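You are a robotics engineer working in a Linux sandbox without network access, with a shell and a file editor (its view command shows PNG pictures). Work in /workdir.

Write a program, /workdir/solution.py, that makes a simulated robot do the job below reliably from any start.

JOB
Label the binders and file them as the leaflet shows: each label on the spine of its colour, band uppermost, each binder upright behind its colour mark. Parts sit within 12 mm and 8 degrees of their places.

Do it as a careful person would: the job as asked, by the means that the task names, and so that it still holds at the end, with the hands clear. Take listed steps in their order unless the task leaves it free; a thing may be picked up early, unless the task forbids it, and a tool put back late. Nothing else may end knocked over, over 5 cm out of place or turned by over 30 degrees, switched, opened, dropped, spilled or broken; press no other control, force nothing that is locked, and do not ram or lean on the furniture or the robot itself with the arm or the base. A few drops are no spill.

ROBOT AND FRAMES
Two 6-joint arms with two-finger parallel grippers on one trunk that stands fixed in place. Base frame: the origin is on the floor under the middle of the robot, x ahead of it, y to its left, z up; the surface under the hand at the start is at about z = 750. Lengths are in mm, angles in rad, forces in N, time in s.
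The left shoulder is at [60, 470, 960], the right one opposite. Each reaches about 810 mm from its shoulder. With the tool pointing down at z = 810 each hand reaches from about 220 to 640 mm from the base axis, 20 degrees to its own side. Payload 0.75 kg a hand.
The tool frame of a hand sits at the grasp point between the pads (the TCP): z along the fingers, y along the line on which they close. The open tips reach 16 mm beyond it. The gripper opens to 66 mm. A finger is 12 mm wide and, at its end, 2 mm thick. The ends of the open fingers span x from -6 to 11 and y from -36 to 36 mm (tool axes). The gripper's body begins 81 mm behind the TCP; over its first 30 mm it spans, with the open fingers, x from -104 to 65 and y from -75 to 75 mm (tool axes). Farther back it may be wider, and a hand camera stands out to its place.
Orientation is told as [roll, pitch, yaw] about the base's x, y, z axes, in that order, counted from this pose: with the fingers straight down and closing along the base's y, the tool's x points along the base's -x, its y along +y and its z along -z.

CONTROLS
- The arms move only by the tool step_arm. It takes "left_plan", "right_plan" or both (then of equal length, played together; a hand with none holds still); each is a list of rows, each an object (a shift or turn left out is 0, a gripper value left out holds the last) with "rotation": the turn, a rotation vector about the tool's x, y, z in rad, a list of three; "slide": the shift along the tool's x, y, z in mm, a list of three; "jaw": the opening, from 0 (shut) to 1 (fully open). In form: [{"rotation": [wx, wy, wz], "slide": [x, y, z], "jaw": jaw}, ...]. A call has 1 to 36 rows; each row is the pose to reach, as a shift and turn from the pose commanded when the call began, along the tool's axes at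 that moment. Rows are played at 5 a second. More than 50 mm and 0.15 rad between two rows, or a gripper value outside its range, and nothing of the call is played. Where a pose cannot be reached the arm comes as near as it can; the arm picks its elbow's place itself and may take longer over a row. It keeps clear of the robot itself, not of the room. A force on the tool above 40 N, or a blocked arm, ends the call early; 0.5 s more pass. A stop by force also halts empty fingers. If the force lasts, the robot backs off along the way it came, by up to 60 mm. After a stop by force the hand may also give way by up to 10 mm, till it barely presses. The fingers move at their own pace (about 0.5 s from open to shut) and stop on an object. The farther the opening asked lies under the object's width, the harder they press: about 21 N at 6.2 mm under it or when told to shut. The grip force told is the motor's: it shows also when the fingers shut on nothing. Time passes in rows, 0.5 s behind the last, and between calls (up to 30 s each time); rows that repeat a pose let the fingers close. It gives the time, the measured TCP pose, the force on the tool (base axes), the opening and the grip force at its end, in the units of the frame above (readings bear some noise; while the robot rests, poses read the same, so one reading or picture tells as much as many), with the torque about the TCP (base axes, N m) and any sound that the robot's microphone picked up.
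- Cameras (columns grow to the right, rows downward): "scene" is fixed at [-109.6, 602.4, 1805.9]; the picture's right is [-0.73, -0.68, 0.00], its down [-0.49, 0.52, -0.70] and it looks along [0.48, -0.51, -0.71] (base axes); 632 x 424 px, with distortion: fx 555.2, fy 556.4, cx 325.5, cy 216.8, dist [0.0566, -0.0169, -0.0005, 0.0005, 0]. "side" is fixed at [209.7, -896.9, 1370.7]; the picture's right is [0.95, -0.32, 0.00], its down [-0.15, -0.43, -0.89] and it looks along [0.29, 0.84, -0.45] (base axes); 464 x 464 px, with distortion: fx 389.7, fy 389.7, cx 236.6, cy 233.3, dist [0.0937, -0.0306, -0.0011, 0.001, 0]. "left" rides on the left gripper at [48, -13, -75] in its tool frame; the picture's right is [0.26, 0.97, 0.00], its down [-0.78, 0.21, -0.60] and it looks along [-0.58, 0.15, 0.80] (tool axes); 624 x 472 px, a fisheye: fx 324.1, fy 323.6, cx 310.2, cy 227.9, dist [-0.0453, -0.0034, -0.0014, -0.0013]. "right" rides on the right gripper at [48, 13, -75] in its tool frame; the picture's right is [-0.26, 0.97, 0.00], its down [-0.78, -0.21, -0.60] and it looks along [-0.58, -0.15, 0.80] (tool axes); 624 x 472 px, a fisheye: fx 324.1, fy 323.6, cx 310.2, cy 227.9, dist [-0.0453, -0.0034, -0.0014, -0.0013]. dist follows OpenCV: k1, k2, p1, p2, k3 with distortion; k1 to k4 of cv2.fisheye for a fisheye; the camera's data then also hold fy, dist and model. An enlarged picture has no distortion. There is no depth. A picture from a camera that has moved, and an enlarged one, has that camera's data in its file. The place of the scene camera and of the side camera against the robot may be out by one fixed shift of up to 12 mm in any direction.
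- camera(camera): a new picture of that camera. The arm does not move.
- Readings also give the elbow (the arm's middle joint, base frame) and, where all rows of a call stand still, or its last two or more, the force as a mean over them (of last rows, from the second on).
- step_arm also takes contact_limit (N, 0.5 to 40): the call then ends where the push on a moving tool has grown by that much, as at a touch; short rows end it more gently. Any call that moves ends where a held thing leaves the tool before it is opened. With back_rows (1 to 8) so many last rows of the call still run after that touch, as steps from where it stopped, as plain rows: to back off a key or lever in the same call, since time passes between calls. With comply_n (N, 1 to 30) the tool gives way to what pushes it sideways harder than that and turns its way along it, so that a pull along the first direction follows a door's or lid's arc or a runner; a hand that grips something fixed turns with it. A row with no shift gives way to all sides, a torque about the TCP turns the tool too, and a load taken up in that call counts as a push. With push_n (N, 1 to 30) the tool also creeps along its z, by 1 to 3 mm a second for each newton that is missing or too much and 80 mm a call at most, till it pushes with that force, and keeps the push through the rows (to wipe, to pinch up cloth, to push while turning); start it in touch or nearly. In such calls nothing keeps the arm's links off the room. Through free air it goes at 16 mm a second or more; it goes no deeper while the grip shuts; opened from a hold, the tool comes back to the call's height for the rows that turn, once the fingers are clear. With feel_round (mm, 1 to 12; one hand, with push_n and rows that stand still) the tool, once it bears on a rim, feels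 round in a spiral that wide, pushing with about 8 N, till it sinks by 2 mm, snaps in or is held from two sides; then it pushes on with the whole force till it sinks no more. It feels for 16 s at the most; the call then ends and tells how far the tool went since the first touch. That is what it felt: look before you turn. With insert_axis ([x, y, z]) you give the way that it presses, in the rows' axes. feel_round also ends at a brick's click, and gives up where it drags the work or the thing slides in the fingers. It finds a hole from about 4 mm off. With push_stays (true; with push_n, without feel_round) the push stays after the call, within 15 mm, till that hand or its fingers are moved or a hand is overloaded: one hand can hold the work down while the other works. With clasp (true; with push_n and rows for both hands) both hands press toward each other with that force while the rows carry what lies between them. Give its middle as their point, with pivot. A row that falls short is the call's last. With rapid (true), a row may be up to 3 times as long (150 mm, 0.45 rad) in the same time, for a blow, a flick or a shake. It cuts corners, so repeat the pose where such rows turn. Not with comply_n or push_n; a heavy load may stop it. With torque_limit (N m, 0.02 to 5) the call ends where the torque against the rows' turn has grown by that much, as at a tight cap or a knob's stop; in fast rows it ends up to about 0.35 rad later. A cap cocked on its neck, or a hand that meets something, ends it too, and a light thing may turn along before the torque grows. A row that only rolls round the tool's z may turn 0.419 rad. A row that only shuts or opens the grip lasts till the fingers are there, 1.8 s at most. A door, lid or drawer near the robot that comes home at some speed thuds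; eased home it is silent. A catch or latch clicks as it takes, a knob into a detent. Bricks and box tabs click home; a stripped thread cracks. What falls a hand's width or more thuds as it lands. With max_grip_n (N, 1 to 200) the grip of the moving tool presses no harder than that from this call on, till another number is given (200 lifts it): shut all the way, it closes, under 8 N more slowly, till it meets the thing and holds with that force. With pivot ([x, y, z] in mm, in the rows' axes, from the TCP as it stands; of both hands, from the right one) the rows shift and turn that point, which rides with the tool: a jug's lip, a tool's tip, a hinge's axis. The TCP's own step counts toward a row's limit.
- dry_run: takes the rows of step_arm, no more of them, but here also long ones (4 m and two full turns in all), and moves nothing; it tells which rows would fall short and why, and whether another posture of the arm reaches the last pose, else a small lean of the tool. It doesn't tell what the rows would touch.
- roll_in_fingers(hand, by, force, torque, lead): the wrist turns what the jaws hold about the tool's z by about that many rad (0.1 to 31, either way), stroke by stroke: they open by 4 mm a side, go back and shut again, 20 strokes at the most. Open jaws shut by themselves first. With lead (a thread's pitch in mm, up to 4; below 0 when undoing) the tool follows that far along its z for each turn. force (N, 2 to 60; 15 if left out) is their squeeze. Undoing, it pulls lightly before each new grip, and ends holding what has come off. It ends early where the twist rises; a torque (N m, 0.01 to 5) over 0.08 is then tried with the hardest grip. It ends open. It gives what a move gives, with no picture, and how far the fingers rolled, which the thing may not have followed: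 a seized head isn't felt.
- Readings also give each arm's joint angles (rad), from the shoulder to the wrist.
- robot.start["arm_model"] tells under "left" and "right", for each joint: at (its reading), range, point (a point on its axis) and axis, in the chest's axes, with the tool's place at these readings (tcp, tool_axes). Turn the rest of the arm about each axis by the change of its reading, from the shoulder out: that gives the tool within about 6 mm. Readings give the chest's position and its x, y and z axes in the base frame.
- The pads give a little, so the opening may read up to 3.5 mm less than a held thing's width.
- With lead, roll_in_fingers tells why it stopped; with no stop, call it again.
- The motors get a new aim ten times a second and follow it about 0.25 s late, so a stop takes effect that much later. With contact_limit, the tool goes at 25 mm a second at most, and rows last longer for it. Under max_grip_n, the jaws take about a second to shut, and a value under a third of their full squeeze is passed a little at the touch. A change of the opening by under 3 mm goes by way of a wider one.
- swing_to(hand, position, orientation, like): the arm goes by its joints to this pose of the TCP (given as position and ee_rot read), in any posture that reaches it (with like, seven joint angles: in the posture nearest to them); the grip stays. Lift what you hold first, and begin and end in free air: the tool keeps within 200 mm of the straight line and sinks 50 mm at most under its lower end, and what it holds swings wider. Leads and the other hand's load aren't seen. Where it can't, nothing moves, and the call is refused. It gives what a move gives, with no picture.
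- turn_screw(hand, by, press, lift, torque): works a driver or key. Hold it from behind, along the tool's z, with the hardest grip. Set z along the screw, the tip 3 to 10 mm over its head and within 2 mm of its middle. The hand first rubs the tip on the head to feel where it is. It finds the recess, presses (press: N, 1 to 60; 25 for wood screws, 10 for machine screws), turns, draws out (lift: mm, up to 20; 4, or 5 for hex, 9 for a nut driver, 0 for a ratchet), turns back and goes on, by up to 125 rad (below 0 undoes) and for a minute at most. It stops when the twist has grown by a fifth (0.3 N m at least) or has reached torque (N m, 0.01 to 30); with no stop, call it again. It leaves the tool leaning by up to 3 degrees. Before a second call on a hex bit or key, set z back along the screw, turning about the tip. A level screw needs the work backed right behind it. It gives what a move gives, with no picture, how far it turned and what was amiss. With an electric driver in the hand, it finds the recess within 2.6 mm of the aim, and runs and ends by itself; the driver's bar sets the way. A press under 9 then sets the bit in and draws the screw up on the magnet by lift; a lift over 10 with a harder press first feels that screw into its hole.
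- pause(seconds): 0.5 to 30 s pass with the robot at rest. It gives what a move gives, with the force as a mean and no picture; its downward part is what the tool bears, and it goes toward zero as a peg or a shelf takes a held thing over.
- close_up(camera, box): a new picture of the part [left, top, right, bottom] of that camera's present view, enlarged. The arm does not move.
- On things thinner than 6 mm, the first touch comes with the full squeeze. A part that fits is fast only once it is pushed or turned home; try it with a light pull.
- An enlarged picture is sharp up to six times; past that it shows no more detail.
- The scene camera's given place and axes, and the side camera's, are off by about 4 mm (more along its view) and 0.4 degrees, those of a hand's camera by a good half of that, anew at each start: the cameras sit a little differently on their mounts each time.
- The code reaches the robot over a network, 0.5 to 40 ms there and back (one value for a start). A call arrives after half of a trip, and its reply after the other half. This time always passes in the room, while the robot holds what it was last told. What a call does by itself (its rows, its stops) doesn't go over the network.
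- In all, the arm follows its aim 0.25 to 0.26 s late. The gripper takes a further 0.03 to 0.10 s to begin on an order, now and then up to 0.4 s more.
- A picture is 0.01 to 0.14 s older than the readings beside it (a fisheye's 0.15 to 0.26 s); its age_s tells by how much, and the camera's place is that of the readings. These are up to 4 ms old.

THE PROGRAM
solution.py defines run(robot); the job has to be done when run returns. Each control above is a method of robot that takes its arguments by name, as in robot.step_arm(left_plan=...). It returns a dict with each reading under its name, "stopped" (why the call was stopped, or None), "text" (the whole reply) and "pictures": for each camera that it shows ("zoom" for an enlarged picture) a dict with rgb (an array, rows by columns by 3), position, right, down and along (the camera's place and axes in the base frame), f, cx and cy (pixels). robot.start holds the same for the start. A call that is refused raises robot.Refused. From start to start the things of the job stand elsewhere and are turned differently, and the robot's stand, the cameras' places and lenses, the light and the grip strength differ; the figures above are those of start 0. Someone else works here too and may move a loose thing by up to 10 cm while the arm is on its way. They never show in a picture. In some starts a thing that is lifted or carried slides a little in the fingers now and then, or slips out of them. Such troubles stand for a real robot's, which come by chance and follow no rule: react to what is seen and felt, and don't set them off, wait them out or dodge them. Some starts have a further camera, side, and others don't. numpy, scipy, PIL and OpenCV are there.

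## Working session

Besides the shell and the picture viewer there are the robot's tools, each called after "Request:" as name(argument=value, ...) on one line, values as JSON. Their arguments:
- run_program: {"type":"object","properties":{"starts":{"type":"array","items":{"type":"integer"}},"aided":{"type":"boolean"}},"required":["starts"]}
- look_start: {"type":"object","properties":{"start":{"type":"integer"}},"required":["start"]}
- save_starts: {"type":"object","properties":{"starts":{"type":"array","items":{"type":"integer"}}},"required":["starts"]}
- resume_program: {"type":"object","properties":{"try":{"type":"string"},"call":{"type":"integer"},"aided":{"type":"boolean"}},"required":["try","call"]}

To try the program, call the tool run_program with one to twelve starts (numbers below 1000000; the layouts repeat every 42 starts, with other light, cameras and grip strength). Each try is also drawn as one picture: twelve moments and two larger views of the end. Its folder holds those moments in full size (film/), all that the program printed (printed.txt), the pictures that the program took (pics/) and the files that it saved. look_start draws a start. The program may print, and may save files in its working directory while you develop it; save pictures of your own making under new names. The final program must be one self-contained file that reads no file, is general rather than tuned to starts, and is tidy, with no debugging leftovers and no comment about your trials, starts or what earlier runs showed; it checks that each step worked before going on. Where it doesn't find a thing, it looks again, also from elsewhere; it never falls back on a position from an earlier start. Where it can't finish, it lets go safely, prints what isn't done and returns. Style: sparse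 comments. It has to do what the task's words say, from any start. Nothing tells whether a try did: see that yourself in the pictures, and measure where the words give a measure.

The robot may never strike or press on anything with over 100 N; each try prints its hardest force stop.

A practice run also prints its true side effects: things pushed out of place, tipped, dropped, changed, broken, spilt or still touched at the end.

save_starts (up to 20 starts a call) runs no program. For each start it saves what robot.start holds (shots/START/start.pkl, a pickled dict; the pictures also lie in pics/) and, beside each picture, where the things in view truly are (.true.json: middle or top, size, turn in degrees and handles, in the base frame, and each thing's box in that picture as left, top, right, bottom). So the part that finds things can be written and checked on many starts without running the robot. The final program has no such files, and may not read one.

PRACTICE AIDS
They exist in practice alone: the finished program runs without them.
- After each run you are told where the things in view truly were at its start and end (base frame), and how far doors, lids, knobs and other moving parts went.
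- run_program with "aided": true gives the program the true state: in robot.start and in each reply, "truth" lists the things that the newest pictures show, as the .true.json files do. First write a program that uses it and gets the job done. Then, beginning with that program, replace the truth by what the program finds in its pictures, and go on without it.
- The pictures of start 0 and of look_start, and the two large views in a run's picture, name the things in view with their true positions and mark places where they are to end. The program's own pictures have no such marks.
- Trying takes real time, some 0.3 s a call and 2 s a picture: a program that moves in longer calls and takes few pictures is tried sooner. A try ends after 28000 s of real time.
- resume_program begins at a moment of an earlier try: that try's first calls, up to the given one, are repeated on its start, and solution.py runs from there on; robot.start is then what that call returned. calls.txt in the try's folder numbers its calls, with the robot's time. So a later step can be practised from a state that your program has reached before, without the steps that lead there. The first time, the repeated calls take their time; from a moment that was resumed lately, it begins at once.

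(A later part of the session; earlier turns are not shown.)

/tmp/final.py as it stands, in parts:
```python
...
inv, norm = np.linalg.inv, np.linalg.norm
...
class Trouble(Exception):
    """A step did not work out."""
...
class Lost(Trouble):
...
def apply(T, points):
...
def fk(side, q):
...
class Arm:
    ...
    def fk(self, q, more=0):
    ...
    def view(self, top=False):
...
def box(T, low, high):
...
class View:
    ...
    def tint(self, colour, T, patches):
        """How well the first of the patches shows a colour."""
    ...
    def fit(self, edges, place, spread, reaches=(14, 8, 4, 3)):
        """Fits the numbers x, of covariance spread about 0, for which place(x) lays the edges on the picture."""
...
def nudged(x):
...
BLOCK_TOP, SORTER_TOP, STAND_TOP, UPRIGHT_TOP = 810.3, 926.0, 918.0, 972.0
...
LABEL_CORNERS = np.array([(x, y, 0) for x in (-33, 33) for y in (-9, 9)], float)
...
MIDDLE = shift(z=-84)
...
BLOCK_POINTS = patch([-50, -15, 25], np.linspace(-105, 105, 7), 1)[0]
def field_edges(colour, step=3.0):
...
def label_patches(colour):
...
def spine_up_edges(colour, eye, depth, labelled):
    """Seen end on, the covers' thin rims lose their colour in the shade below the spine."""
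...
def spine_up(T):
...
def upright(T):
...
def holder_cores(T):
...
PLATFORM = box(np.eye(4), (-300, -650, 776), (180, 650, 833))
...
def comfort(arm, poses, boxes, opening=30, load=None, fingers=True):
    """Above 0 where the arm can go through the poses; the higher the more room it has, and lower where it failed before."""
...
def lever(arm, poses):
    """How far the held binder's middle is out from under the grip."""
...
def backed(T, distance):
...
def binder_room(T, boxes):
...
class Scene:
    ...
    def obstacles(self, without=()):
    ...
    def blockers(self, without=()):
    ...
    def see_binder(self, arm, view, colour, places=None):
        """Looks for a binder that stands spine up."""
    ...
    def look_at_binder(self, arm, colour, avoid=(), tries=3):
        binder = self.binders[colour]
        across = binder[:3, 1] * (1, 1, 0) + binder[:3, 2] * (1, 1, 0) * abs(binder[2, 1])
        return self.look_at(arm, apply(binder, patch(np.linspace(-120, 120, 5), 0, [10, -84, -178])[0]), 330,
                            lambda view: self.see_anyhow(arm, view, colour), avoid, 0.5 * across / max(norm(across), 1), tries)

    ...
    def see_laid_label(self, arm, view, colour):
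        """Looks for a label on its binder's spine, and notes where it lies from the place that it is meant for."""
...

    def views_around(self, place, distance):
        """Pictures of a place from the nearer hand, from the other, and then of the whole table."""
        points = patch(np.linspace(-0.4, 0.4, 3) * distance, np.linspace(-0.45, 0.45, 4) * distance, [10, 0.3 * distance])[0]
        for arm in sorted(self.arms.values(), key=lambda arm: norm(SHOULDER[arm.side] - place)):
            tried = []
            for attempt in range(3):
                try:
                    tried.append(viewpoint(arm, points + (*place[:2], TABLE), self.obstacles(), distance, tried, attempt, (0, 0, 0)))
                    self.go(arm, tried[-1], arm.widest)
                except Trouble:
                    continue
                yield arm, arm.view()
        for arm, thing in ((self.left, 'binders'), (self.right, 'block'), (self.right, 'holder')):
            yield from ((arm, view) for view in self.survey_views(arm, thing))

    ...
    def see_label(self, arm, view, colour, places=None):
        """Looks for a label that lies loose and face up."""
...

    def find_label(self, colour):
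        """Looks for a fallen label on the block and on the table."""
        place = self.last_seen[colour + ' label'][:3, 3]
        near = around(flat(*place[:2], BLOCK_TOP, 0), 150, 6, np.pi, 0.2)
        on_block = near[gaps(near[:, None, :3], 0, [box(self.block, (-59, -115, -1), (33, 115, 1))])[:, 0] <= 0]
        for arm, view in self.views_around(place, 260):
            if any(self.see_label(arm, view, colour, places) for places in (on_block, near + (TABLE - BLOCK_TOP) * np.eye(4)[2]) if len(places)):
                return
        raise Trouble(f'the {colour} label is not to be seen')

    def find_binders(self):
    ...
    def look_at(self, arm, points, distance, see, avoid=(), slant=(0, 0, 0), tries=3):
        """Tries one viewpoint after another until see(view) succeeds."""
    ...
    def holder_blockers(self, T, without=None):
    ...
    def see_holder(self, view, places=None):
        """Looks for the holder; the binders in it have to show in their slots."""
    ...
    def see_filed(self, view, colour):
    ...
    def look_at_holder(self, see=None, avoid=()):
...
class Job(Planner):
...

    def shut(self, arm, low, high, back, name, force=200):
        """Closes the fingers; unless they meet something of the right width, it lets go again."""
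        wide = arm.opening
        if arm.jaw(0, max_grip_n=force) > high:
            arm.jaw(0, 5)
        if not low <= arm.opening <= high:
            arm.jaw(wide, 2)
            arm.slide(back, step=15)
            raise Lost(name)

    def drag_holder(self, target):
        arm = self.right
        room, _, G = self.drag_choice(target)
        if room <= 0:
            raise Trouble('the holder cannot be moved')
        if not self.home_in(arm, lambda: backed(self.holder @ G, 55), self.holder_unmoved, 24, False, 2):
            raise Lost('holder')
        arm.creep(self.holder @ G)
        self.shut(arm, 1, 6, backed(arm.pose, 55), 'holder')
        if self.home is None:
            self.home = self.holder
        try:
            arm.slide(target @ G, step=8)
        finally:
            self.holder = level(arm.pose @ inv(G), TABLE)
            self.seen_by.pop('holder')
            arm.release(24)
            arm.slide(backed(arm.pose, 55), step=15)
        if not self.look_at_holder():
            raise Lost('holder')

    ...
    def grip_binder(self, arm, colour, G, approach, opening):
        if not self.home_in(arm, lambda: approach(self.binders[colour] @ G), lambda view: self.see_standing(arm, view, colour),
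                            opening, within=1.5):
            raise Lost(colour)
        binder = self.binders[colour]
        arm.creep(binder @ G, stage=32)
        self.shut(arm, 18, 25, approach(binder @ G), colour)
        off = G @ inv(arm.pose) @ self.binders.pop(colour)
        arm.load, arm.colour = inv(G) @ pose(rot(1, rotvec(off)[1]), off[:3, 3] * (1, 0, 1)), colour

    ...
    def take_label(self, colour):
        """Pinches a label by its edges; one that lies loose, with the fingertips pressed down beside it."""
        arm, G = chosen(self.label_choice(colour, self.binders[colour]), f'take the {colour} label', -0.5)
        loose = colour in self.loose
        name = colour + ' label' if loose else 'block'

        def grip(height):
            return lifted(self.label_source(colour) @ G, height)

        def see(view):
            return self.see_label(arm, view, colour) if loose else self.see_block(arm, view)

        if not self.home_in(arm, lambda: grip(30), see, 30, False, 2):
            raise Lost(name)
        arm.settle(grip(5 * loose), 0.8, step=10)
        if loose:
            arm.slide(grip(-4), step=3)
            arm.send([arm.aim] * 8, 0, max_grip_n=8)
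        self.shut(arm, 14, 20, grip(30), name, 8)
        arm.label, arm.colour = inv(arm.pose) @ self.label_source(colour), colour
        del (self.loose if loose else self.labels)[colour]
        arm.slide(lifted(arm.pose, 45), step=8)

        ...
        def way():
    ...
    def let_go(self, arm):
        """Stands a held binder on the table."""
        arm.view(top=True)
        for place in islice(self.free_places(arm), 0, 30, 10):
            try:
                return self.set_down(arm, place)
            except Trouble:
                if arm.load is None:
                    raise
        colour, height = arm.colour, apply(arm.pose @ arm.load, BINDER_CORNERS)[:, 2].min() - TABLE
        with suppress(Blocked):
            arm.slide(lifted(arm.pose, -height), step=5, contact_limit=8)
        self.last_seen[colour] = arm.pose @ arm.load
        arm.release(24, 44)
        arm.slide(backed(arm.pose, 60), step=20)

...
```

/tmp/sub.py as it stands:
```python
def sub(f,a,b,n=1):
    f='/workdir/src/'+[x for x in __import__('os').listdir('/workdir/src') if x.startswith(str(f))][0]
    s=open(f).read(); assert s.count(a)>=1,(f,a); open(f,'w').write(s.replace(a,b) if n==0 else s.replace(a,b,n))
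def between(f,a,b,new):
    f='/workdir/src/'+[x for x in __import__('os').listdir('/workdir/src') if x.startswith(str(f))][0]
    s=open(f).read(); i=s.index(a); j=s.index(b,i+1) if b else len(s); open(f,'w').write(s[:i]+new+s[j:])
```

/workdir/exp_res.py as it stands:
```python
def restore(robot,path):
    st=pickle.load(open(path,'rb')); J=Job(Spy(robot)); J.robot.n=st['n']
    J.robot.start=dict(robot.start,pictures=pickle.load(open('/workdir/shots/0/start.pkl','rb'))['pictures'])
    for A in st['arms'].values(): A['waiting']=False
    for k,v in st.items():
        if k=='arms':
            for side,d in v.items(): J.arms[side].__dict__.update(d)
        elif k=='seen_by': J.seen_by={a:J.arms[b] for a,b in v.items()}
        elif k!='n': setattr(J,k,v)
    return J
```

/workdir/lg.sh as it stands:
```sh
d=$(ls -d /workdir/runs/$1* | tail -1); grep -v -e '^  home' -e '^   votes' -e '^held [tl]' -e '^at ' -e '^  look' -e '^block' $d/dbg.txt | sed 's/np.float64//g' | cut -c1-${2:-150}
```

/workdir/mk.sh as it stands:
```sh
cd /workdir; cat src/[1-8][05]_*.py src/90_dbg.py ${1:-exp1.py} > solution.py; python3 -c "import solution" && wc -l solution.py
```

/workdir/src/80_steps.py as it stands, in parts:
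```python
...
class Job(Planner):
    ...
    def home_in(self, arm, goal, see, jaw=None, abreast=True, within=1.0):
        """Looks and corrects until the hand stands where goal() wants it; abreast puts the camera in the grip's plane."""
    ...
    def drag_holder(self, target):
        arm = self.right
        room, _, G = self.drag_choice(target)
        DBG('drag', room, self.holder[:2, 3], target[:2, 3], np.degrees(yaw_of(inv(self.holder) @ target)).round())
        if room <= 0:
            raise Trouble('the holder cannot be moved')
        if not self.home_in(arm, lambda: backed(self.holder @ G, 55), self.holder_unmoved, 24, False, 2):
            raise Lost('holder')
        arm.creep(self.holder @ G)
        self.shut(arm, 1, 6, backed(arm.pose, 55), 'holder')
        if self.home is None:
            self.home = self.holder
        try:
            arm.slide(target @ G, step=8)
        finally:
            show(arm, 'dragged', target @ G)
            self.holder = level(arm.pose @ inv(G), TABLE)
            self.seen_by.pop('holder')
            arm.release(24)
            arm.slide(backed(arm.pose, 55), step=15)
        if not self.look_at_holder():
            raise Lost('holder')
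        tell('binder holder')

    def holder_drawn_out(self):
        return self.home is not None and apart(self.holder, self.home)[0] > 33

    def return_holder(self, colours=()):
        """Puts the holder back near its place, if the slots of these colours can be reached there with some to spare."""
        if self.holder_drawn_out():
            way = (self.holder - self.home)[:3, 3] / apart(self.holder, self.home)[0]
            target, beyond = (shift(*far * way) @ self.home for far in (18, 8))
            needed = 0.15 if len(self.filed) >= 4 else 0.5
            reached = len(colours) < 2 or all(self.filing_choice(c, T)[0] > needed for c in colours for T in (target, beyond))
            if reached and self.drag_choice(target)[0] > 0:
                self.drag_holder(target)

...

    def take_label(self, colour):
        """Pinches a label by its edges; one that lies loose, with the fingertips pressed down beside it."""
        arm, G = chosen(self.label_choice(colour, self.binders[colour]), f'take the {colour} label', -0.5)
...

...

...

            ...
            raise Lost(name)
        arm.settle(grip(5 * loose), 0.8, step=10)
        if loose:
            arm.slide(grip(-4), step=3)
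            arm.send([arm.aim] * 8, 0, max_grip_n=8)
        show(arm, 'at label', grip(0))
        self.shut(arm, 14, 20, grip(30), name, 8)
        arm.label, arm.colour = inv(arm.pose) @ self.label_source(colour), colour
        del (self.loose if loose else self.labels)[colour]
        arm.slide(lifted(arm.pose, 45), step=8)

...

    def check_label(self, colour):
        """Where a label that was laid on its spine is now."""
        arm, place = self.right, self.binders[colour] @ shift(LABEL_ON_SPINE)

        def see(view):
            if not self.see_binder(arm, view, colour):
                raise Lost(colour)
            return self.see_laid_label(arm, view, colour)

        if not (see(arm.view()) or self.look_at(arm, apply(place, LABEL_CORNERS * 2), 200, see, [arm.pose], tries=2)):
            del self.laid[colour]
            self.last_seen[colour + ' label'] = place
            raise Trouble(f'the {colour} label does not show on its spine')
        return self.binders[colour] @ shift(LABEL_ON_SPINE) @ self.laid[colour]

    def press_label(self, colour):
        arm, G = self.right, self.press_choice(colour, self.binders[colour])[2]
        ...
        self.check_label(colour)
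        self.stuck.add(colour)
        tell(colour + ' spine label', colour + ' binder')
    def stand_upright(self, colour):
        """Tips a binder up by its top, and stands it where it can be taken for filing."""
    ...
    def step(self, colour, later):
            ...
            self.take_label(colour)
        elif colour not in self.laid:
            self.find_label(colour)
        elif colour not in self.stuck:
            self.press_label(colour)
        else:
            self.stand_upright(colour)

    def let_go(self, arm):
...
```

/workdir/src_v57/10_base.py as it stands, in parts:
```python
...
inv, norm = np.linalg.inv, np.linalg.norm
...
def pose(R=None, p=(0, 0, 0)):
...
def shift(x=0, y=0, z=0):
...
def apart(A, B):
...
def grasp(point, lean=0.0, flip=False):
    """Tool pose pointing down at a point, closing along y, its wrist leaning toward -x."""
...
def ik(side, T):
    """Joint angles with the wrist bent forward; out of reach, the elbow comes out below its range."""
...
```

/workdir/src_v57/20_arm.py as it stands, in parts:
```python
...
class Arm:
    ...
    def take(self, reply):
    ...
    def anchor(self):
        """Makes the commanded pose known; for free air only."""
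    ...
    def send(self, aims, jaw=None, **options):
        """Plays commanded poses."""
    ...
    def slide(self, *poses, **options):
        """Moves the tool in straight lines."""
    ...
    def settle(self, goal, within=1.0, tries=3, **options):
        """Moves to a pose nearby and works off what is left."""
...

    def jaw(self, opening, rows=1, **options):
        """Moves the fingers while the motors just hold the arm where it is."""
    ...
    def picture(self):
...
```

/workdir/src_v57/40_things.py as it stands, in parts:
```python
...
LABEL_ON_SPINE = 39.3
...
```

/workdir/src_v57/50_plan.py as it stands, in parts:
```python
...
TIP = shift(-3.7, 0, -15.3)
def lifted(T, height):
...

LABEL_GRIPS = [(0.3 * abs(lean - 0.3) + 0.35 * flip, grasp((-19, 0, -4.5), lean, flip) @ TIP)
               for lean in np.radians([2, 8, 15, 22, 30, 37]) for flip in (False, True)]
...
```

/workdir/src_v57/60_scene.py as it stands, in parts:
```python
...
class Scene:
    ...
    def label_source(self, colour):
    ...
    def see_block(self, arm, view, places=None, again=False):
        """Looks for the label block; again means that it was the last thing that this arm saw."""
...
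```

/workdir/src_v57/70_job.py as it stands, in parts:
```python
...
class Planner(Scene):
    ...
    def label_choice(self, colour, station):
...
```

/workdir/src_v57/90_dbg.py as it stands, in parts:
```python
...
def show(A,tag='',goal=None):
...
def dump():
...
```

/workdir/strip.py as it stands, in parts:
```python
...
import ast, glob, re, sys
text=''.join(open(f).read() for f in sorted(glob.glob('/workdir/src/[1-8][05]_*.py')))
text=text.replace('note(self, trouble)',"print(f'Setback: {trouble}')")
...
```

Request:
resume_program(try="060_start81", call=56, aided=true)

```text
start 81: the program ran to its end; ended at 158 s after 76 calls; force stops 0; side effects: lb label yellow is still touched; picture: runs/064_start81/film.png
truly, at the start (base frame, mm): binder holder middle [535.0, -400.0, 845.0], turned 78.0 degrees; red binder middle [455.0, 301.0, 842.0], turned -72.0 degrees; red spine label middle [455.0, 22.0, 810.0], turned -127.0 degrees; blue binder middle [415.0, 427.0, 842.0], turned -72.0 degrees; blue spine label middle [390.0, -65.0, 810.0], turned -127.0 degrees; yellow binder middle [481.0, 218.0, 842.0], turned -72.0 degrees; yellow spine label middle [477.0, 50.0, 810.0], turned -127.0 degrees; green binder middle [428.0, 385.0, 842.0], turned -72.0 degrees; green spine label middle [369.0, -93.0, 810.0], turned -127.0 degrees; purple binder middle [468.0, 259.0, 842.0], turned -72.0 degrees; purple spine label middle [434.0, -7.0, 810.0], turned -127.0 degrees; orange binder middle [441.0, 343.0, 842.0], turned -72.0 degrees; orange spine label middle [412.0, -36.0, 810.0], turned -127.0 degrees; label block middle [443.0, -37.0, 780.0], turned -127.0 degrees; slotted sorter middle [448.0, 322.0, 775.0], turned -72.0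 degrees; leaflet middle [643.0, -45.0, 889.0], turned -82.0 degrees
truly, at the end (base frame, mm): binder holder middle [535.0, -400.0, 845.0], turned 78.0 degrees; red binder middle [455.0, 301.0, 842.0], turned -72.0 degrees; red spine label middle [454.0, 22.0, 810.0], turned -127.0 degrees; blue binder middle [415.0, 427.0, 842.0], turned -72.0 degrees; blue spine label middle [391.0, -63.0, 810.0], turned -127.0 degrees; yellow binder middle [481.0, 218.0, 842.0], turned -72.0 degrees; yellow spine label middle [478.0, 58.0, 831.0], turned -128.0 degrees; green binder middle [428.0, 385.0, 842.0], turned -72.0 degrees; green spine label middle [369.0, -93.0, 810.0], turned -127.0 degrees; purple binder middle [468.0, 259.0, 842.0], turned -72.0 degrees; purple spine label middle [434.0, -7.0, 810.0], turned -126.0 degrees; orange binder middle [253.0, -61.0, 834.0], turned 176.0 degrees; orange spine label middle [411.0, -37.0, 810.0], turned -126.0 degrees; label block middle [443.0, -37.0, 780.0], turned -127.0 degrees; leaflet middle [643.0, -45.0, 889.0], turned -82.0 degrees; slotted sorter middle [448.0, 322.0, 775.0], turned -72.0 degrees
green right [-0.3  0.7 -4.8] 18.0 [369.0, -93.0, 810.0] -127.0 [369.0, -93.0, 810.0] -127.0 0
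blue right [-0.3 -0.1 -6.1] 16.3 [390.0, -65.0, 810.0] -127.0 [391.0, -63.0, 810.0] -127.0 0
orange right [ 1.3  0.6 -6.2] 16.1 [412.0, -36.0, 810.0] -127.0 [411.0, -37.0, 810.0] -127.0 0
purple right [ 0.3  0.5 -5.8] 15.6 [434.0, -7.0, 810.0] -127.0 [434.0, -7.0, 810.0] -126.0 0
red left [ 0.2  0.2 -6.4] 16.1 [455.0, 22.0, 810.0] -127.0 [454.0, 22.0, 810.0] -127.0 0
yellow left [-0.5  0.7 -5.8] 18.0 [477.0, 50.0, 810.0] -127.0 [478.0, 58.0, 831.0] -128.0 39
```

```bash
cd /workdir; python3 - <<'E'
exec(open('/tmp/sub.py').read())
sub(20,'''    def jaw(self, opening, rows=1, **options):''','''    def come_down(self, goal, within):
        """Works off what is left by coming from above each time, so that friction acts alike."""
        for _ in range(4):
            if apart(self.pose, goal)[0] < within:
                break
            self.slide(lifted(goal, 8), goal, step=8)
            self.bias += 0.8 * np.clip(self.q - self.ik(goal), -0.02, 0.02)

    def jaw(self, opening, rows=1, **options):''')
sub(50,"grasp((-19, 0, -4.5), lean, flip)","grasp((-19, 0, -4), lean, flip)")
sub(80,'''        arm.settle(grip(5 * loose), 0.8, step=10)
        if loose:
            arm.slide(grip(-4), step=3)
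            arm.send([arm.aim] * 8, 0, max_grip_n=8)
        show(arm, 'at label', grip(0))
''','''        if loose:
            arm.settle(grip(5), 0.8, step=10)
            arm.slide(grip(-4), step=3)
            arm.send([arm.aim] * 8, 0, max_grip_n=8)
        else:
            self.pinch(arm, grip(0))
        show(arm, 'at label', grip(0))
''')
sub(80,'''    def take_label(self, colour):''','''    def pinch(self, arm, goal):
        """Closes the bare fingertips on a label; on the soft pads above them it reads narrower, and its glue would cling."""
        for height in (0, 2.5):
            arm.settle(lifted(goal, height), 0.8, 2, step=10)
            arm.come_down(lifted(goal, height), 1.6)
            if not 12 < arm.jaw(0, 3, max_grip_n=8) < 17:
                break
            show(arm, 'too deep', goal)
            arm.jaw(30, 2)

    def take_label(self, colour):''')
E
cat > exp2.py <<E
$(cat exp_res.py)
def run(robot):
    S=restore(robot,'/workdir/runs/060_start81/state84.pkl'); S.labels=dict(S.places_on_block); S.laid={}
    for A in S.arms.values(): A.take(robot.start); A.anchor()
    S.seen_by.pop('block',None)
    try:
      for colour,dz in (('green',0),('blue',0),('orange',0),('purple',0),('red',0),('yellow',0),('blue',-6)):
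        _,_,arm,G=S.label_choice(colour,S.binders['orange'])
        def grip(h): return lifted(S.label_source(colour)@G,h)
        S.home_in(arm,lambda:grip(30),lambda v:S.see_block(arm,v),30,False,2)
        n=S.robot.n; S.pinch(arm,grip(dz)); e=arm.pose[:3,3]-grip(0)[:3,3]
        o=arm.opening; P=arm.pose; n=S.robot.n-n
        arm.jaw(30,2); arm.slide(lifted(P,35),step=10); arm.picture()
        t=TRUE[colour+' spine label']; print(colour,arm.side,n,e.round(1),o,t['centre'],t['tilt'])
        if t['centre'][2]>825: break
    finally: dump()
E
bash mk.sh exp2.py; bash lg.sh 060_start78 150 | grep -E "drag|true.*holder|=====" | cut -c1-160; bash lg.sh 060_start79 150 | grep -B6 -A10 '!!!!!' | cut -c1-160
```

```text
2597 solution.py
===== orange 
drag 1 [ 522.  -456.7] [ 475.2 -419.3] 0.0 
dragged r 60.2 [ 367.9 -401.9  814. ] e [ 1.9 -2.9  0.7] 1.2 F [ 6.8 -2.9  0.2] o 2.8 31.9   
   true ('binder holder', [479.0, -423.0, 845.0], -10.0, 0) 
   true ('orange binder', [552.0, -525.0, 952.0], -8.0, 1) ('binder holder', [479.0, -423.0, 845.0], -10.0, 0) 
   true ('orange binder', [568.0, -429.0, 867.0], -8.0, 0) ('binder holder', [480.0, -421.0, 845.0], -9.0, 0) ('orange spine label', [556.0, -513.0, 9
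===== purple 
   true ('purple binder', [521.0, -519.0, 952.0], -8.0, 1) ('binder holder', [480.0, -421.0, 845.0], -9.0, 0) 
   true ('purple binder', [534.0, -424.0, 867.0], -8.0, 0) ('binder holder', [480.0, -421.0, 845.0], -9.0, 0) ('purple spine label', [522.0, -507.0, 9
===== green 
drag 1 [ 478.  -420.4] [ 507.8 -444.8] 0.0 
dragged r 404.6 [ 391.6 -415.1  813.6] e [-6.8  9.9  0.3] 2.2 F [-10.6   6.4   4.3] o 2.9 32.4   
   true ('binder holder', [504.0, -432.0, 845.0], -5.0, 0) 
   true ('green binder', [509.0, -535.0, 954.0], -6.0, 2) ('binder holder', [504.0, -432.0, 845.0], -5.0, 0) 
   true ('green binder', [522.0, -434.0, 867.0], -6.0, 0) ('binder holder', [504.0, -432.0, 845.0], -5.0, 0) ('green spine label', [513.0, -518.0, 905
===== yellow 
   true ('yellow binder', [478.0, -530.0, 957.0], -6.0, 1) ('binder holder', [504.0, -432.0, 845.0], -5.0, 0) 
   true ('yellow binder', [484.0, -429.0, 867.0], -6.0, 0) ('binder holder', [504.0, -432.0, 845.0], -5.0, 0) ('yellow spine label', [476.0, -513.0, 9
===== blue 
   true ('blue binder', [439.0, -524.0, 955.0], -6.0, 1) ('binder holder', [504.0, -432.0, 845.0], -5.0, 0) 
   true ('blue binder', [448.0, -425.0, 867.0], -6.0, 0) ('binder holder', [504.0, -432.0, 845.0], -5.0, 0) ('blue spine label', [439.0, -509.0, 903.0
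===== red 
   true ('red binder', [400.0, -519.0, 958.0], -6.0, 1) ('binder holder', [504.0, -432.0, 845.0], -5.0, 0) 
   true ('red binder', [411.0, -418.0, 867.0], -5.0, 0) ('binder holder', [504.0, -432.0, 845.0], -6.0, 0) ('red spine label', [402.0, -502.0, 907.0],
===== orange 
===== purple 
===== green 
===== yellow 
===== blue 
===== red 
binder orange 4 107 1.0 0 76 0 | err [-0.8  2.5] 0.7 #98
down r 153.7 [ 406.5 -127.4  961.3] e [-1.2  0.2  2.6] 0.4 F [2.1 2.  3.7] o 21.6 33.6   
upright orange 4 221 0.75 1 [369.1 -97.2]  #118
   true ('orange spine label', [433.0, -156.0, 900.0], 50.0, 90) ('orange binder', [368.0, -102.0, 861.0], 50.0, 0) 
filing 1 -58.4350288425444 -45.0 [(-14, 209), (-14, 127), (-14, 52)] 
upright orange 4 97 1.0 0 [366.6 -97.4]  #121
!!!!! the orange binder slipped out of the fingers step>file>slide>follow>send>heed>check_hold call 127 
   at l 79.1 [ 330.5  430.9 1168.9]  F [ 4.6 -0.6  3. ] o 44.3 0.0   
   at r 170.3 [320.1 -58.7 999.3]  F [-0.1 -0.8 -5.1] o 8.6 0.2   
binder orange 21 41 0.27 10 28 0 | err [253.  206.3] -170.6 #133
   search -66.0 -66.0 -66.0 -65.0 -65.0 -65.0 -65.0 -65.0 
anyhow orange 133 0.84 1 [363.9 -93.5 861. ] [-100.     0.1   -0. ]  #133
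anyhow orange 207 0.92 0 [363.4 -89.3 860.9] [-100.     0.1    0.1]  #136
found orange [363.4 -89.3 861. ] [100.  -0.  -0.] [ 20. -16. -30. -44.] 
   true ('orange binder', [359.0, -92.0, 861.0], 44.0, 0) 
filing 1 -58.4350288425444 -45.0 [(-14, 209), (-14, 127), (-14, 52)] 
upright orange 4 159 0.74 1 [361.2 -90. ]  #139
--
holder glimpse 32 0.58 0 | err [-7.2  5.3] 0.4 #650
filed blue 157 164 
   true ('blue binder', [521.0, -474.0, 867.0], 82.0, 0) ('binder holder', [531.0, -421.0, 845.0], 82.0, 0) ('blue spine label', [605.0, -486.0, 905.0
===== red 
station 0.7148755945888003 [280. -60.] -95.0 
binder red 4 93 0.97 0 26 0 | err [-5.  -2.1] 0.4 #654
!!!!! the red binder slipped out of the fingers step>bring>carry>slide>follow>send>heed>check_hold call 661 
   at l 857.5 [ 475.8  227.6 1039.4]  F [-0.2 -1.5  3.2] o 0.0 22.5 stopped in row 9 (left hand): the held thing left the tool; the commanded pose is 
   at r 846.2 [ 327.6 -470.5 1180.4]  F [ 0.1  0.8 -3.2] o 27.3 0.0   
binder red 21 168 0.89 24 98 1 | err [-4.  -0.5] 0.5 #667
station 0.7319515639574867 [280. -60.] -95.0 
binder red 4 88 0.95 0 24 0 | err [-4.9 -0.8] 0.5 #670
down l 889.5 [278.9 -61.  910.6] e [-1.1 -1.2 -0.4] 0.3 F [-0.4 -1.8  1.1] o 21.3 32.4   
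binder red 4 73 0.58 4 28 0 | err [-4.1 -0.5] 0.6 #687
binder red 10 123 0.96 5 55 0 | err [-5.  -2.3] 0.6 #687
   true ('red spine label', [509.0, 2.0, 810.0], -98.0, 0) ('red binder', [284.0, -60.0, 834.0], 174.0, 90) 
binder red 4 47 1.0 0 10 0 | err [-5.4 -2.1] 0.4 #704
```

Request:
resume_program(try="060_start81", call=56, aided=true)

```text
start 81: the program ran to its end; ended at 177 s after 88 calls; force stops 0; side effects: none; picture: runs/065_start81/film.png
truly, at the start (base frame, mm): binder holder middle [535.0, -400.0, 845.0], turned 78.0 degrees; red binder middle [455.0, 301.0, 842.0], turned -72.0 degrees; red spine label middle [455.0, 22.0, 810.0], turned -127.0 degrees; blue binder middle [415.0, 427.0, 842.0], turned -72.0 degrees; blue spine label middle [390.0, -65.0, 810.0], turned -127.0 degrees; yellow binder middle [481.0, 218.0, 842.0], turned -72.0 degrees; yellow spine label middle [477.0, 50.0, 810.0], turned -127.0 degrees; green binder middle [428.0, 385.0, 842.0], turned -72.0 degrees; green spine label middle [369.0, -93.0, 810.0], turned -127.0 degrees; purple binder middle [468.0, 259.0, 842.0], turned -72.0 degrees; purple spine label middle [434.0, -7.0, 810.0], turned -127.0 degrees; orange binder middle [441.0, 343.0, 842.0], turned -72.0 degrees; orange spine label middle [412.0, -36.0, 810.0], turned -127.0 degrees; label block middle [443.0, -37.0, 780.0], turned -127.0 degrees; slotted sorter middle [448.0, 322.0, 775.0], turned -72.0 degrees; leaflet middle [643.0, -45.0, 889.0], turned -82.0 degrees
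truly, at the end (base frame, mm): binder holder middle [535.0, -400.0, 845.0], turned 78.0 degrees; red binder middle [455.0, 301.0, 842.0], turned -72.0 degrees; red spine label middle [455.0, 22.0, 810.0], turned -127.0 degrees; blue binder middle [415.0, 427.0, 842.0], turned -72.0 degrees; blue spine label middle [390.0, -65.0, 810.0], turned -128.0 degrees; yellow binder middle [481.0, 218.0, 842.0], turned -72.0 degrees; yellow spine label middle [477.0, 50.0, 810.0], turned -127.0 degrees; green binder middle [428.0, 385.0, 842.0], turned -72.0 degrees; green spine label middle [369.0, -94.0, 810.0], turned -127.0 degrees; purple binder middle [468.0, 259.0, 842.0], turned -72.0 degrees; purple spine label middle [434.0, -7.0, 810.0], turned -127.0 degrees; orange binder middle [253.0, -61.0, 834.0], turned 176.0 degrees; orange spine label middle [412.0, -37.0, 810.0], turned -127.0 degrees; label block middle [443.0, -37.0, 780.0], turned -127.0 degrees; leaflet middle [643.0, -45.0, 889.0], turned -82.0 degrees; slotted sorter middle [448.0, 322.0, 775.0], turned -72.0 degrees
green right 2 [-0.3  0.4  0.7] 17.5 [369.0, -94.0, 810.0] 0
blue right 3 [-0.7 -0.5  0.5] 17.8 [391.0, -65.0, 810.0] 0
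orange right 2 [ 0.4 -0.3 -1.9] 17.8 [412.0, -37.0, 810.0] 0
purple left 3 [ 0.3 -0.  -0.2] 17.5 [434.0, -7.0, 810.0] 0
red left 5 [-0.3  0.8 -1.1] 17.8 [455.0, 22.0, 810.0] 0
yellow left 4 [-0.3 -0.1  0.5] 17.8 [477.0, 50.0, 810.0] 0
blue right 4 [-0.2 -1.  -5.2] 17.8 [390.0, -65.0, 810.0] 0
```

```bash
cd /workdir; python3 - <<'E'
exec(open('/tmp/sub.py').read())
sub(80,'''            arm.slide(target @ G, step=8)
        finally:''','''            arm.slide(target @ G, step=8)
            short = (target @ G - arm.pose)[:2, 3]
            if 5 < norm(short) < 20:
                arm.slide(shift(*short) @ target @ G, step=8)
        finally:''')
sub(80,'''    def holder_drawn_out(self):
        return self.home is not None and apart(self.holder, self.home)[0] > 33
''','''    def holder_drawn_out(self, far=33):
        return self.home is not None and apart(self.holder, self.home)[0] > far
''')
sub(80,'''        if self.holder_drawn_out():
            yield''','''        if self.holder_drawn_out(45):
            yield''')
E
cat > exp2.py <<E
$(cat exp_res.py)
def run(robot):
    S=restore(robot,'/workdir/runs/060_start81/state84.pkl'); arm=S.right; ims=[]
    for A in S.arms.values(): A.take(robot.start); A.anchor()
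    def look(tag):
        v=arm.picture(); t=TRUE['orange spine label']; b=TRUE['orange binder']
        print(tag,arm.pose[:3,3].round(1),arm.force,t['centre'],t['yaw'],t['tilt'],t['foot_top_z'],b['centre'],b['tilt'])
        ims.append(v.lens['rgb'][90:330,220:460])
    try:
        side,w=1,36
        G=grasp((-19,0,-9.8),0.26)@TIP
        P=S.binders['orange']@shift(LABEL_ON_SPINE)
        def at(y,z): return P@shift(0,0,z)@G@shift(y=side*(y-w/2))
        arm.jaw(w,2); arm.settle(at(-3,28),1,3); look('a')
        arm.slide(at(0,15),step=3); look('b')
        arm.slide(at(12.5,12.5),step=3); look('c')
        arm.slide(at(12.5,0),step=3); look('d')
        arm.slide(at(12.5,-5),step=2); look('e')
        arm.jaw(60,2); look('f')
        arm.slide(at(12.5,35),step=8); look('g')
    finally:
        dump(); im=np.hstack(ims)[...,::-1]; cv2.imwrite('strip.png',(255*(im/255.)**.6).astype('u1'))
E
bash mk.sh exp2.py
```

```text
2606 solution.py
```

Request:
resume_program(try="060_start81", call=75, aided=true)

```text
start 81: the program ran to its end; ended at 129 s after 26 calls; force stops 0; side effects: none; picture: runs/066_start81/film.png
truly, at the start (base frame, mm): binder holder middle [535.0, -400.0, 845.0], turned 78.0 degrees; red binder middle [455.0, 301.0, 842.0], turned -72.0 degrees; red spine label middle [455.0, 22.0, 810.0], turned -127.0 degrees; blue binder middle [415.0, 427.0, 842.0], turned -72.0 degrees; blue spine label middle [390.0, -65.0, 810.0], turned -127.0 degrees; yellow binder middle [481.0, 218.0, 842.0], turned -72.0 degrees; yellow spine label middle [477.0, 50.0, 810.0], turned -127.0 degrees; green binder middle [428.0, 385.0, 842.0], turned -72.0 degrees; green spine label middle [369.0, -93.0, 810.0], turned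 -127.0 degrees; purple binder middle [468.0, 259.0, 842.0], turned -72.0 degrees; purple spine label middle [434.0, -7.0, 810.0], turned -127.0 degrees; orange binder middle [441.0, 343.0, 842.0], turned -72.0 degrees; orange spine label middle [412.0, -36.0, 810.0], turned -127.0 degrees; label block middle [443.0, -37.0, 780.0], turned -127.0 degrees; slotted sorter middle [448.0, 322.0, 775.0], turned -72.0 degrees; leaflet middle [643.0, -45.0, 889.0], turned -82.0 degrees
truly, at the end (base frame, mm): binder holder middle [535.0, -400.0, 845.0], turned 78.0 degrees; red binder middle [455.0, 301.0, 842.0], turned -72.0 degrees; red spine label middle [455.0, 22.0, 810.0], turned -127.0 degrees; blue binder middle [415.0, 427.0, 842.0], turned -72.0 degrees; blue spine label middle [390.0, -65.0, 810.0], turned -127.0 degrees; yellow binder middle [481.0, 218.0, 842.0], turned -72.0 degrees; yellow spine label middle [477.0, 50.0, 810.0], turned -127.0 degrees; green binder middle [428.0, 385.0, 842.0], turned -72.0 degrees; green spine label middle [369.0, -93.0, 810.0], turned -127.0 degrees; purple binder middle [468.0, 259.0, 842.0], turned -72.0 degrees; purple spine label middle [434.0, -7.0, 810.0], turned -127.0 degrees; orange binder middle [253.0, -61.0, 834.0], turned 176.0 degrees; orange spine label middle [198.0, -126.0, 750.0], turned 155.0 degrees; label block middle [443.0, -37.0, 780.0], turned -127.0 degrees; leaflet middle [643.0, -45.0, 889.0], turned -82.0 degrees; slotted sorter middle [448.0, 322.0, 775.0], turned -72.0 degrees
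a [229.2 -80.5 951.9] [-0.3 -0.4  1.2] [251.0, -91.0, 929.0] 148.0 92 [915.0, 943.0] [253.0, -61.0, 834.0] 90
b [231.3 -79.9 939.8] [-0.3  1.1  2.7] [249.0, -100.0, 918.0] 71.0 180 [918.0, 918.0] [253.0, -61.0, 834.0] 90
c [244.6 -80.6 937.3] [-4.3 -7.8 -1.1] [246.0, -100.0, 918.0] 70.0 180 [918.0, 918.0] [253.0, -61.0, 834.0] 90
d [244.5 -80.7 925. ] [0.1 0.5 2.2] [198.0, -126.0, 750.0] 155.0 0 [750.0, 750.0] [253.0, -61.0, 834.0] 90
e [244.6 -81.1 919.9] [0.2 0.6 2.7] [198.0, -126.0, 750.0] 155.0 0 [750.0, 750.0] [253.0, -61.0, 834.0] 90
f [244.6 -81.5 920.1] [ 0.  -0.3 -0.9] [198.0, -126.0, 750.0] 155.0 0 [750.0, 750.0] [253.0, -61.0, 834.0] 90
g [244.8 -80.3 958.2] [ 0.2  0.8 -3.9] [198.0, -126.0, 750.0] 155.0 0 [750.0, 750.0] [253.0, -61.0, 834.0] 90
```

```bash
cd /workdir; sed -i 's/self\.stuck/self.ready/g' src/[678]0_*.py; python3 - <<'E'
exec(open('/tmp/sub.py').read())
between(80,'''    def check_label(self, colour):''','''    def press_label(self, colour):''','''    def check_label(self, colour):
        """Where a label that was laid on its spine is now."""
        if not (self.see_spine(self.right.view(), colour) or self.look_at_spine(colour)):
            del self.laid[colour]
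            self.last_seen[colour + ' label'] = self.binders[colour] @ shift(LABEL_ON_SPINE)
            raise Trouble(f'the {colour} label does not show on its spine')
        return self.binders[colour] @ shift(LABEL_ON_SPINE) @ self.laid[colour]

    def seek_label(self, colour):
        """If a missing label shows nowhere, not on its spine either, the binder is filed without it."""
        if not any(self.find_label(colour, distance) or self.look_at_spine(colour) for distance in (260, 330, 220)):
            self.ready.add(colour)

''')
sub(80,'''        elif colour not in self.laid:
            self.find_label(colour)
        elif colour not in self.ready:
            self.press_label(colour)
        else:
            self.stand_upright(colour)
''','''        elif colour in self.ready:
            self.stand_upright(colour)
        elif colour in self.laid:
            self.press_label(colour)
        else:
            self.seek_label(colour)
''')
sub(80,"            if colour not in self.ready:\n                yield","            if colour not in self.ready or colour not in self.laid:\n                yield")
sub(60,"def find_label(self, colour):","def find_label(self, colour, distance):")
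sub(60,"self.views_around(place, 260)","self.views_around(place, distance)")
sub(60,'''if len(places)):
                return
        raise Trouble(f'the {colour} label is not to be seen')
''','''if len(places)):
                return True
        return False
''')
sub(60,'''    def views_around(self''','''    def see_spine(self, view, colour):
        """Whether the right hand's picture shows the label on its binder."""
        if not self.see_binder(self.right, view, colour):
            raise Lost(colour)
        return self.see_laid_label(self.right, view, colour)

    def look_at_spine(self, colour):
        points = apply(self.binders[colour] @ shift(LABEL_ON_SPINE), LABEL_CORNERS * 2)
        return self.look_at(self.right, points, 200, lambda view: self.see_spine(view, colour), [self.right.pose], tries=2)

    def views_around(self''')
E
grep -n "def check_label" -A22 src/80_steps.py | head -30; grep -n "stuck" src/[1-9][05]_*.py; python3 strip.py /tmp/final.py; awk 'length>130{print FILENAME": "FNR": "length}' /tmp/final.py | wc -l; awk 'length>130' /tmp/final.py
```

```text
191:    def check_label(self, colour):
192-        """Where a label that was laid on its spine is now."""
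193-        if not (self.see_spine(self.right.view(), colour) or self.look_at_spine(colour)):
194-            del self.laid[colour]
195-            self.last_seen[colour + ' label'] = self.binders[colour] @ shift(LABEL_ON_SPINE)
196-            raise Trouble(f'the {colour} label does not show on its spine')
197-        return self.binders[colour] @ shift(LABEL_ON_SPINE) @ self.laid[colour]
198-
199-    def seek_label(self, colour):
200-        """If a missing label shows nowhere, not on its spine either, the binder is filed without it."""
201-        if not any(self.find_label(colour, distance) or self.look_at_spine(colour) for distance in (260, 330, 220)):
202-            self.ready.add(colour)
203-
204-    def press_label(self, colour):
205-        arm, G = self.right, self.press_choice(colour, self.binders[colour])[2]
206-        self.go(arm, lifted(self.binders[colour] @ shift(LABEL_ON_SPINE) @ G, 60), jaw=50)
207-        place = self.check_label(colour)
208-        if apart(arm.pose, place @ G)[0] > 80:
209-            self.go(arm, lifted(place @ G, 60))
210-        arm.jaw(0, max_grip_n=200)
211-        for x in (0, -22, 22):
212-            spot = place @ shift(x) @ G
213-            arm.settle(lifted(spot, 8), 2)
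unused local model T
unused local model T
unused local model T
undefined set()
2479 lines; over 130: 22 ; semicolons []
22
        fits = [(view.fit(edges, lambda x: top @ guess @ nudged(x), np.diag(np.square([1.5, 1, 4, 0.003, 0.04, 0.006])), (12, 6, 3)), guess)
        early, before, top, after, late = (match[np.arange(len(peak)), np.clip(peak + k, 0, len(steps) - 1)] for k in (-6, -1, 0, 1, 6))
    beyond = [(x * 1.2, y, z) for x, y, z in rim] + [(x, y, z) for x in (-100, -50, 0, 50, 100) for y, z in ((-112, 40), (108, 195))]
        tries[:, 1:, :3, :3] = Rotation.from_rotvec(0.25 * noise[..., :3].reshape(-1, 3)).as_matrix().reshape(-1, 39, 3, 3) @ T[:, None, :3, :3]
        return room if arm.load is None else np.c_[room, margin + max(45, lever(arm, end_poses).min() + 10) - lever(arm, arm.fk(q))]
        return self.blockers((without,)) + holder_cores(self.holder) + [PLATFORM, box(self.block, (-31, -113, -60), (31, 113, -1))]
            return spine_up_edges(colour, eye, 100 if height == SORTER_TOP else 168, colour in self.laid), self.blockers((colour,))
        return (self.see_upright if upright(binder) else self.see_binder if spine_up(binder) else self.see_anyhow)(arm, view, colour)
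                    tried.append(viewpoint(arm, points + (*place[:2], TABLE), self.obstacles(), distance, tried, attempt, (0, 0, 0)))
        for guesses, doubt in self.guesses(arm, view, colour + ' label', self.loose.get(colour), label_patches(colour), places, 6):
            fit = arm.locate(view, guesses, lambda T, eye: (field_edges(colour, 2), self.blockers()), (doubt, doubt, 0.3, 0.002, 0.002, 0.15), (8, 5, 3))
            if fit.count >= 36 and fit.share > 0.75 and view.tint(colour, inv(arm.camera) @ fit.place, label_patches(colour)) > 0.3:
            if any(self.see_label(arm, view, colour, places) for places in (on_block, near + (TABLE - BLOCK_TOP) * np.eye(4)[2]) if len(places)):
        if not self.look_at(arm, apply(self.block, BLOCK_POINTS), 300, lambda view: self.see_block(arm, view, again=again), avoid):
            fit = arm.locate(view, guesses, lambda T, eye: (edges, self.holder_blockers(T)), (doubt, doubt, 0.3, 0.002, 0.002, doubt / 250))
                                lambda T, eye: (upright_edges(colour, eye), self.holder_blockers(holder, colour)), (5, 4, 4, 0.02, 0.04, 0.02))
        return best_of((comfort(self.right, [place @ G, lifted(place @ G, 60)], boxes), 0.1 * apart(self.right.pose, place @ G)[1], G)
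        return first_good((min(clear[k], comfort(self.right, [*ways[k] @ G, backed(ways[k][-1] @ G, 45)], boxes + filled, fingers=False)),
                            comfort(self.right, np.concatenate([backed(way[:1] @ G, 55), way @ G, backed(way[-1:] @ G, 55)]), boxes, 24)),
            if binder_room(T, boxes) > 1 and comfort(arm, [lifted(T, 35) @ inv(arm.load), backed(T @ inv(arm.load), 60)], boxes) > 0.4:
                costs.append(0.6 * steps_left[rim] + norm((way[-1] @ G - way[-1] @ MIDDLE)[:2, 3]) / 250 + 0.05 * (way[-1] @ G)[2, 2])
        if not (self.see_filed(view, colour) or self.look_at_holder(lambda view: self.see_holder(view) and self.see_filed(view, colour))):
```

```bash
cd /workdir; python3 - <<'E'
exec(open('/tmp/sub.py').read())
sub(80,'''    def shut(self, arm, low, high, back, name, force=200):''','''    def shut(self, arm, low, high, wide, back, name, force=200):''')
sub(80,'''        wide = arm.opening
''','')
sub(80,"self.shut(arm, 1, 6, backed","self.shut(arm, 1, 6, 24, backed")
sub(80,"self.shut(arm, 18, 25, approach","self.shut(arm, 18, 25, opening, approach")
sub(80,"self.shut(arm, 14, 20, grip","self.shut(arm, 14, 20, 30, grip")
E
python3 strip.py /tmp/before.py >/dev/null; python3 - <<'E'
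import glob
B=[("top @ guess @ nudged(x), ","np.diag(np.square([1.5, 1, 4",26),
("steps) - 1)] ","for k in (-6, -1",43),
("for x, y, z in rim] + [(x, y, z) for x in (-100, -50, 0, 50, 100) ","for y, z in ((-112, 40)",58),
("colour in self.laid), ","self.blockers((colour,))\n\n        def mistaken",None),
("lambda T, eye: (field_edges(colour, 2), self.blockers()), ","(doubt, doubt, 0.3",29),
("self.see_label(arm, view, colour, places) ","for places in (on_block",19),
("(edges, self.holder_blockers(T)), ","(doubt, doubt, 0.3",29),
("self.holder_blockers(holder, colour)), ","(5, 4, 4",32),
("lifted(place @ G, 60)], boxes), ","0.1 * apart",24),
("np.concatenate([backed(way[:1] @ G, 55), way @ G, backed(way[-1:] @ G, 55)]), ","boxes, 24",36),
("backed(ways[k][-1] @ G, 45)], ","boxes + filled",50),
("self.loose.get(colour), ","label_patches(colour), places",42),
("self.obstacles(), distance, ","tried, attempt, (0, 0, 0)",43),
]
fs={f:open(f).read() for f in glob.glob('/workdir/src/[1-8][05]_*.py')}
for a,b,n in B:
    if n is None: continue
    hit=[f for f in fs if a+b in fs[f]]; assert len(hit)==1 and fs[hit[0]].count(a+b)==1,(a,hit)
    fs[hit[0]]=fs[hit[0]].replace(a+b,a.rstrip()+'\n'+' '*n+b)
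for f in fs: open(f,'w').write(fs[f])
E
python3 strip.py /tmp/final.py; python3 -c "
import ast; print(ast.dump(ast.parse(open('/tmp/before.py').read()))==ast.dump(ast.parse(open('/tmp/final.py').read())))"
python3 - <<'E'
exec(open('/tmp/sub.py').read())
sub(45,'''        tries[:, 1:, :3, :3] = Rotation.from_rotvec(0.25 * noise[..., :3].reshape(-1, 3)).as_matrix().reshape(-1, 39, 3, 3) @ T[:, None, :3, :3]
''','''        turns = Rotation.from_rotvec(0.25 * noise[..., :3].reshape(-1, 3)).as_matrix().reshape(-1, 39, 3, 3)
        tries[:, 1:, :3, :3] = turns @ T[:, None, :3, :3]
''')
sub(80,'''        if not (self.see_filed(view, colour) or self.look_at_holder(lambda view: self.see_holder(view) and self.see_filed(view, colour))):''','''        if not (self.see_filed(view, colour)
                or self.look_at_holder(lambda view: self.see_holder(view) and self.see_filed(view, colour))):''')
sub(70,'''            if binder_room(T, boxes) > 1 and comfort(arm, [lifted(T, 35) @ inv(arm.load), backed(T @ inv(arm.load), 60)], boxes) > 0.4:''','''            tool = T @ inv(arm.load)
            if binder_room(T, boxes) > 1 and comfort(arm, [lifted(tool, 35), backed(tool, 60)], boxes) > 0.4:''')
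sub(70,'''                costs.append(0.6 * steps_left[rim] + norm((way[-1] @ G - way[-1] @ MIDDLE)[:2, 3]) / 250 + 0.05 * (way[-1] @ G)[2, 2])''','''                tool = way[-1] @ G
                costs.append(0.6 * steps_left[rim] + norm((tool - way[-1] @ MIDDLE)[:2, 3]) / 250 + 0.05 * tool[2, 2])''')
sub(60,'''        binder = self.binders[colour]
        return (self.see_upright if upright(binder) else self.see_binder if spine_up(binder) else self.see_anyhow)(arm, view, colour)''','''        binder = self.binders[colour]
        see = self.see_upright if upright(binder) else self.see_binder if spine_up(binder) else self.see_anyhow
        return see(arm, view, colour)''')
sub(60,'''            return spine_up_edges(colour, eye, 100 if height == SORTER_TOP else 168, colour in self.laid), self.blockers((colour,))''','''            depth = 100 if height == SORTER_TOP else 168
            return spine_up_edges(colour, eye, depth, colour in self.laid), self.blockers((colour,))''')
sub(60,'''        return self.blockers((without,)) + holder_cores(self.holder) + [PLATFORM, box(self.block, (-31, -113, -60), (31, 113, -1))]''','''        block = box(self.block, (-31, -113, -60), (31, 113, -1))
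        return self.blockers((without,)) + holder_cores(self.holder) + [PLATFORM, block]''')
sub(60,'''        if not self.look_at(arm, apply(self.block, BLOCK_POINTS), 300, lambda view: self.see_block(arm, view, again=again), avoid):''','''        points = apply(self.block, BLOCK_POINTS)
        if not self.look_at(arm, points, 300, lambda view: self.see_block(arm, view, again=again), avoid):''')
sub(60,'''            if fit.count >= 36 and fit.share > 0.75 and view.tint(colour, inv(arm.camera) @ fit.place, label_patches(colour)) > 0.3:''','''            tint = view.tint(colour, inv(arm.camera) @ fit.place, label_patches(colour))
            if fit.count >= 36 and fit.share > 0.75 and tint > 0.3:''')
sub(50,'''        return room if arm.load is None else np.c_[room, margin + max(45, lever(arm, end_poses).min() + 10) - lever(arm, arm.fk(q))]''','''        if arm.load is None:
            return room
        return np.c_[room, margin + max(45, lever(arm, end_poses).min() + 10) - lever(arm, arm.fk(q))]''')
E
cp -r src src_v58; python3 strip.py; python3 -c "import solution"; grep -n "#" solution.py | grep -v "# ---"
```

```text
unused local model T
unused local model T
unused local model T
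undefined set()
2490 lines; over 130: 10 ; semicolons []
True
unused local model T
unused local model T
unused local model T
undefined set()
2501 lines; over 130: 0 ; semicolons []
168:# The hand's error against the readings: an offset of each joint, and a shift of the TCP.
648:# Label: x toward its band. Block: x like the labels', origin in the middle of its top.
649:# Binder: x toward its top, z out of the spine, origin in the middle of the spine.
650:# Holder: slots side by side along x, marks toward -y, origin on the table.
652:COLOURS = ('red', 'blue', 'yellow', 'green', 'purple', 'orange')  # the holder's marks, as the leaflet shows them
1755:# Of hand, grip and place; each gives (room, cost, ...).
1982:        # A flat binder slides under the labels' ends, and some way under the robot's platform.
1994:            # Fingertips slide off a steep cover; pushed along, a leaning binder slips down.
```

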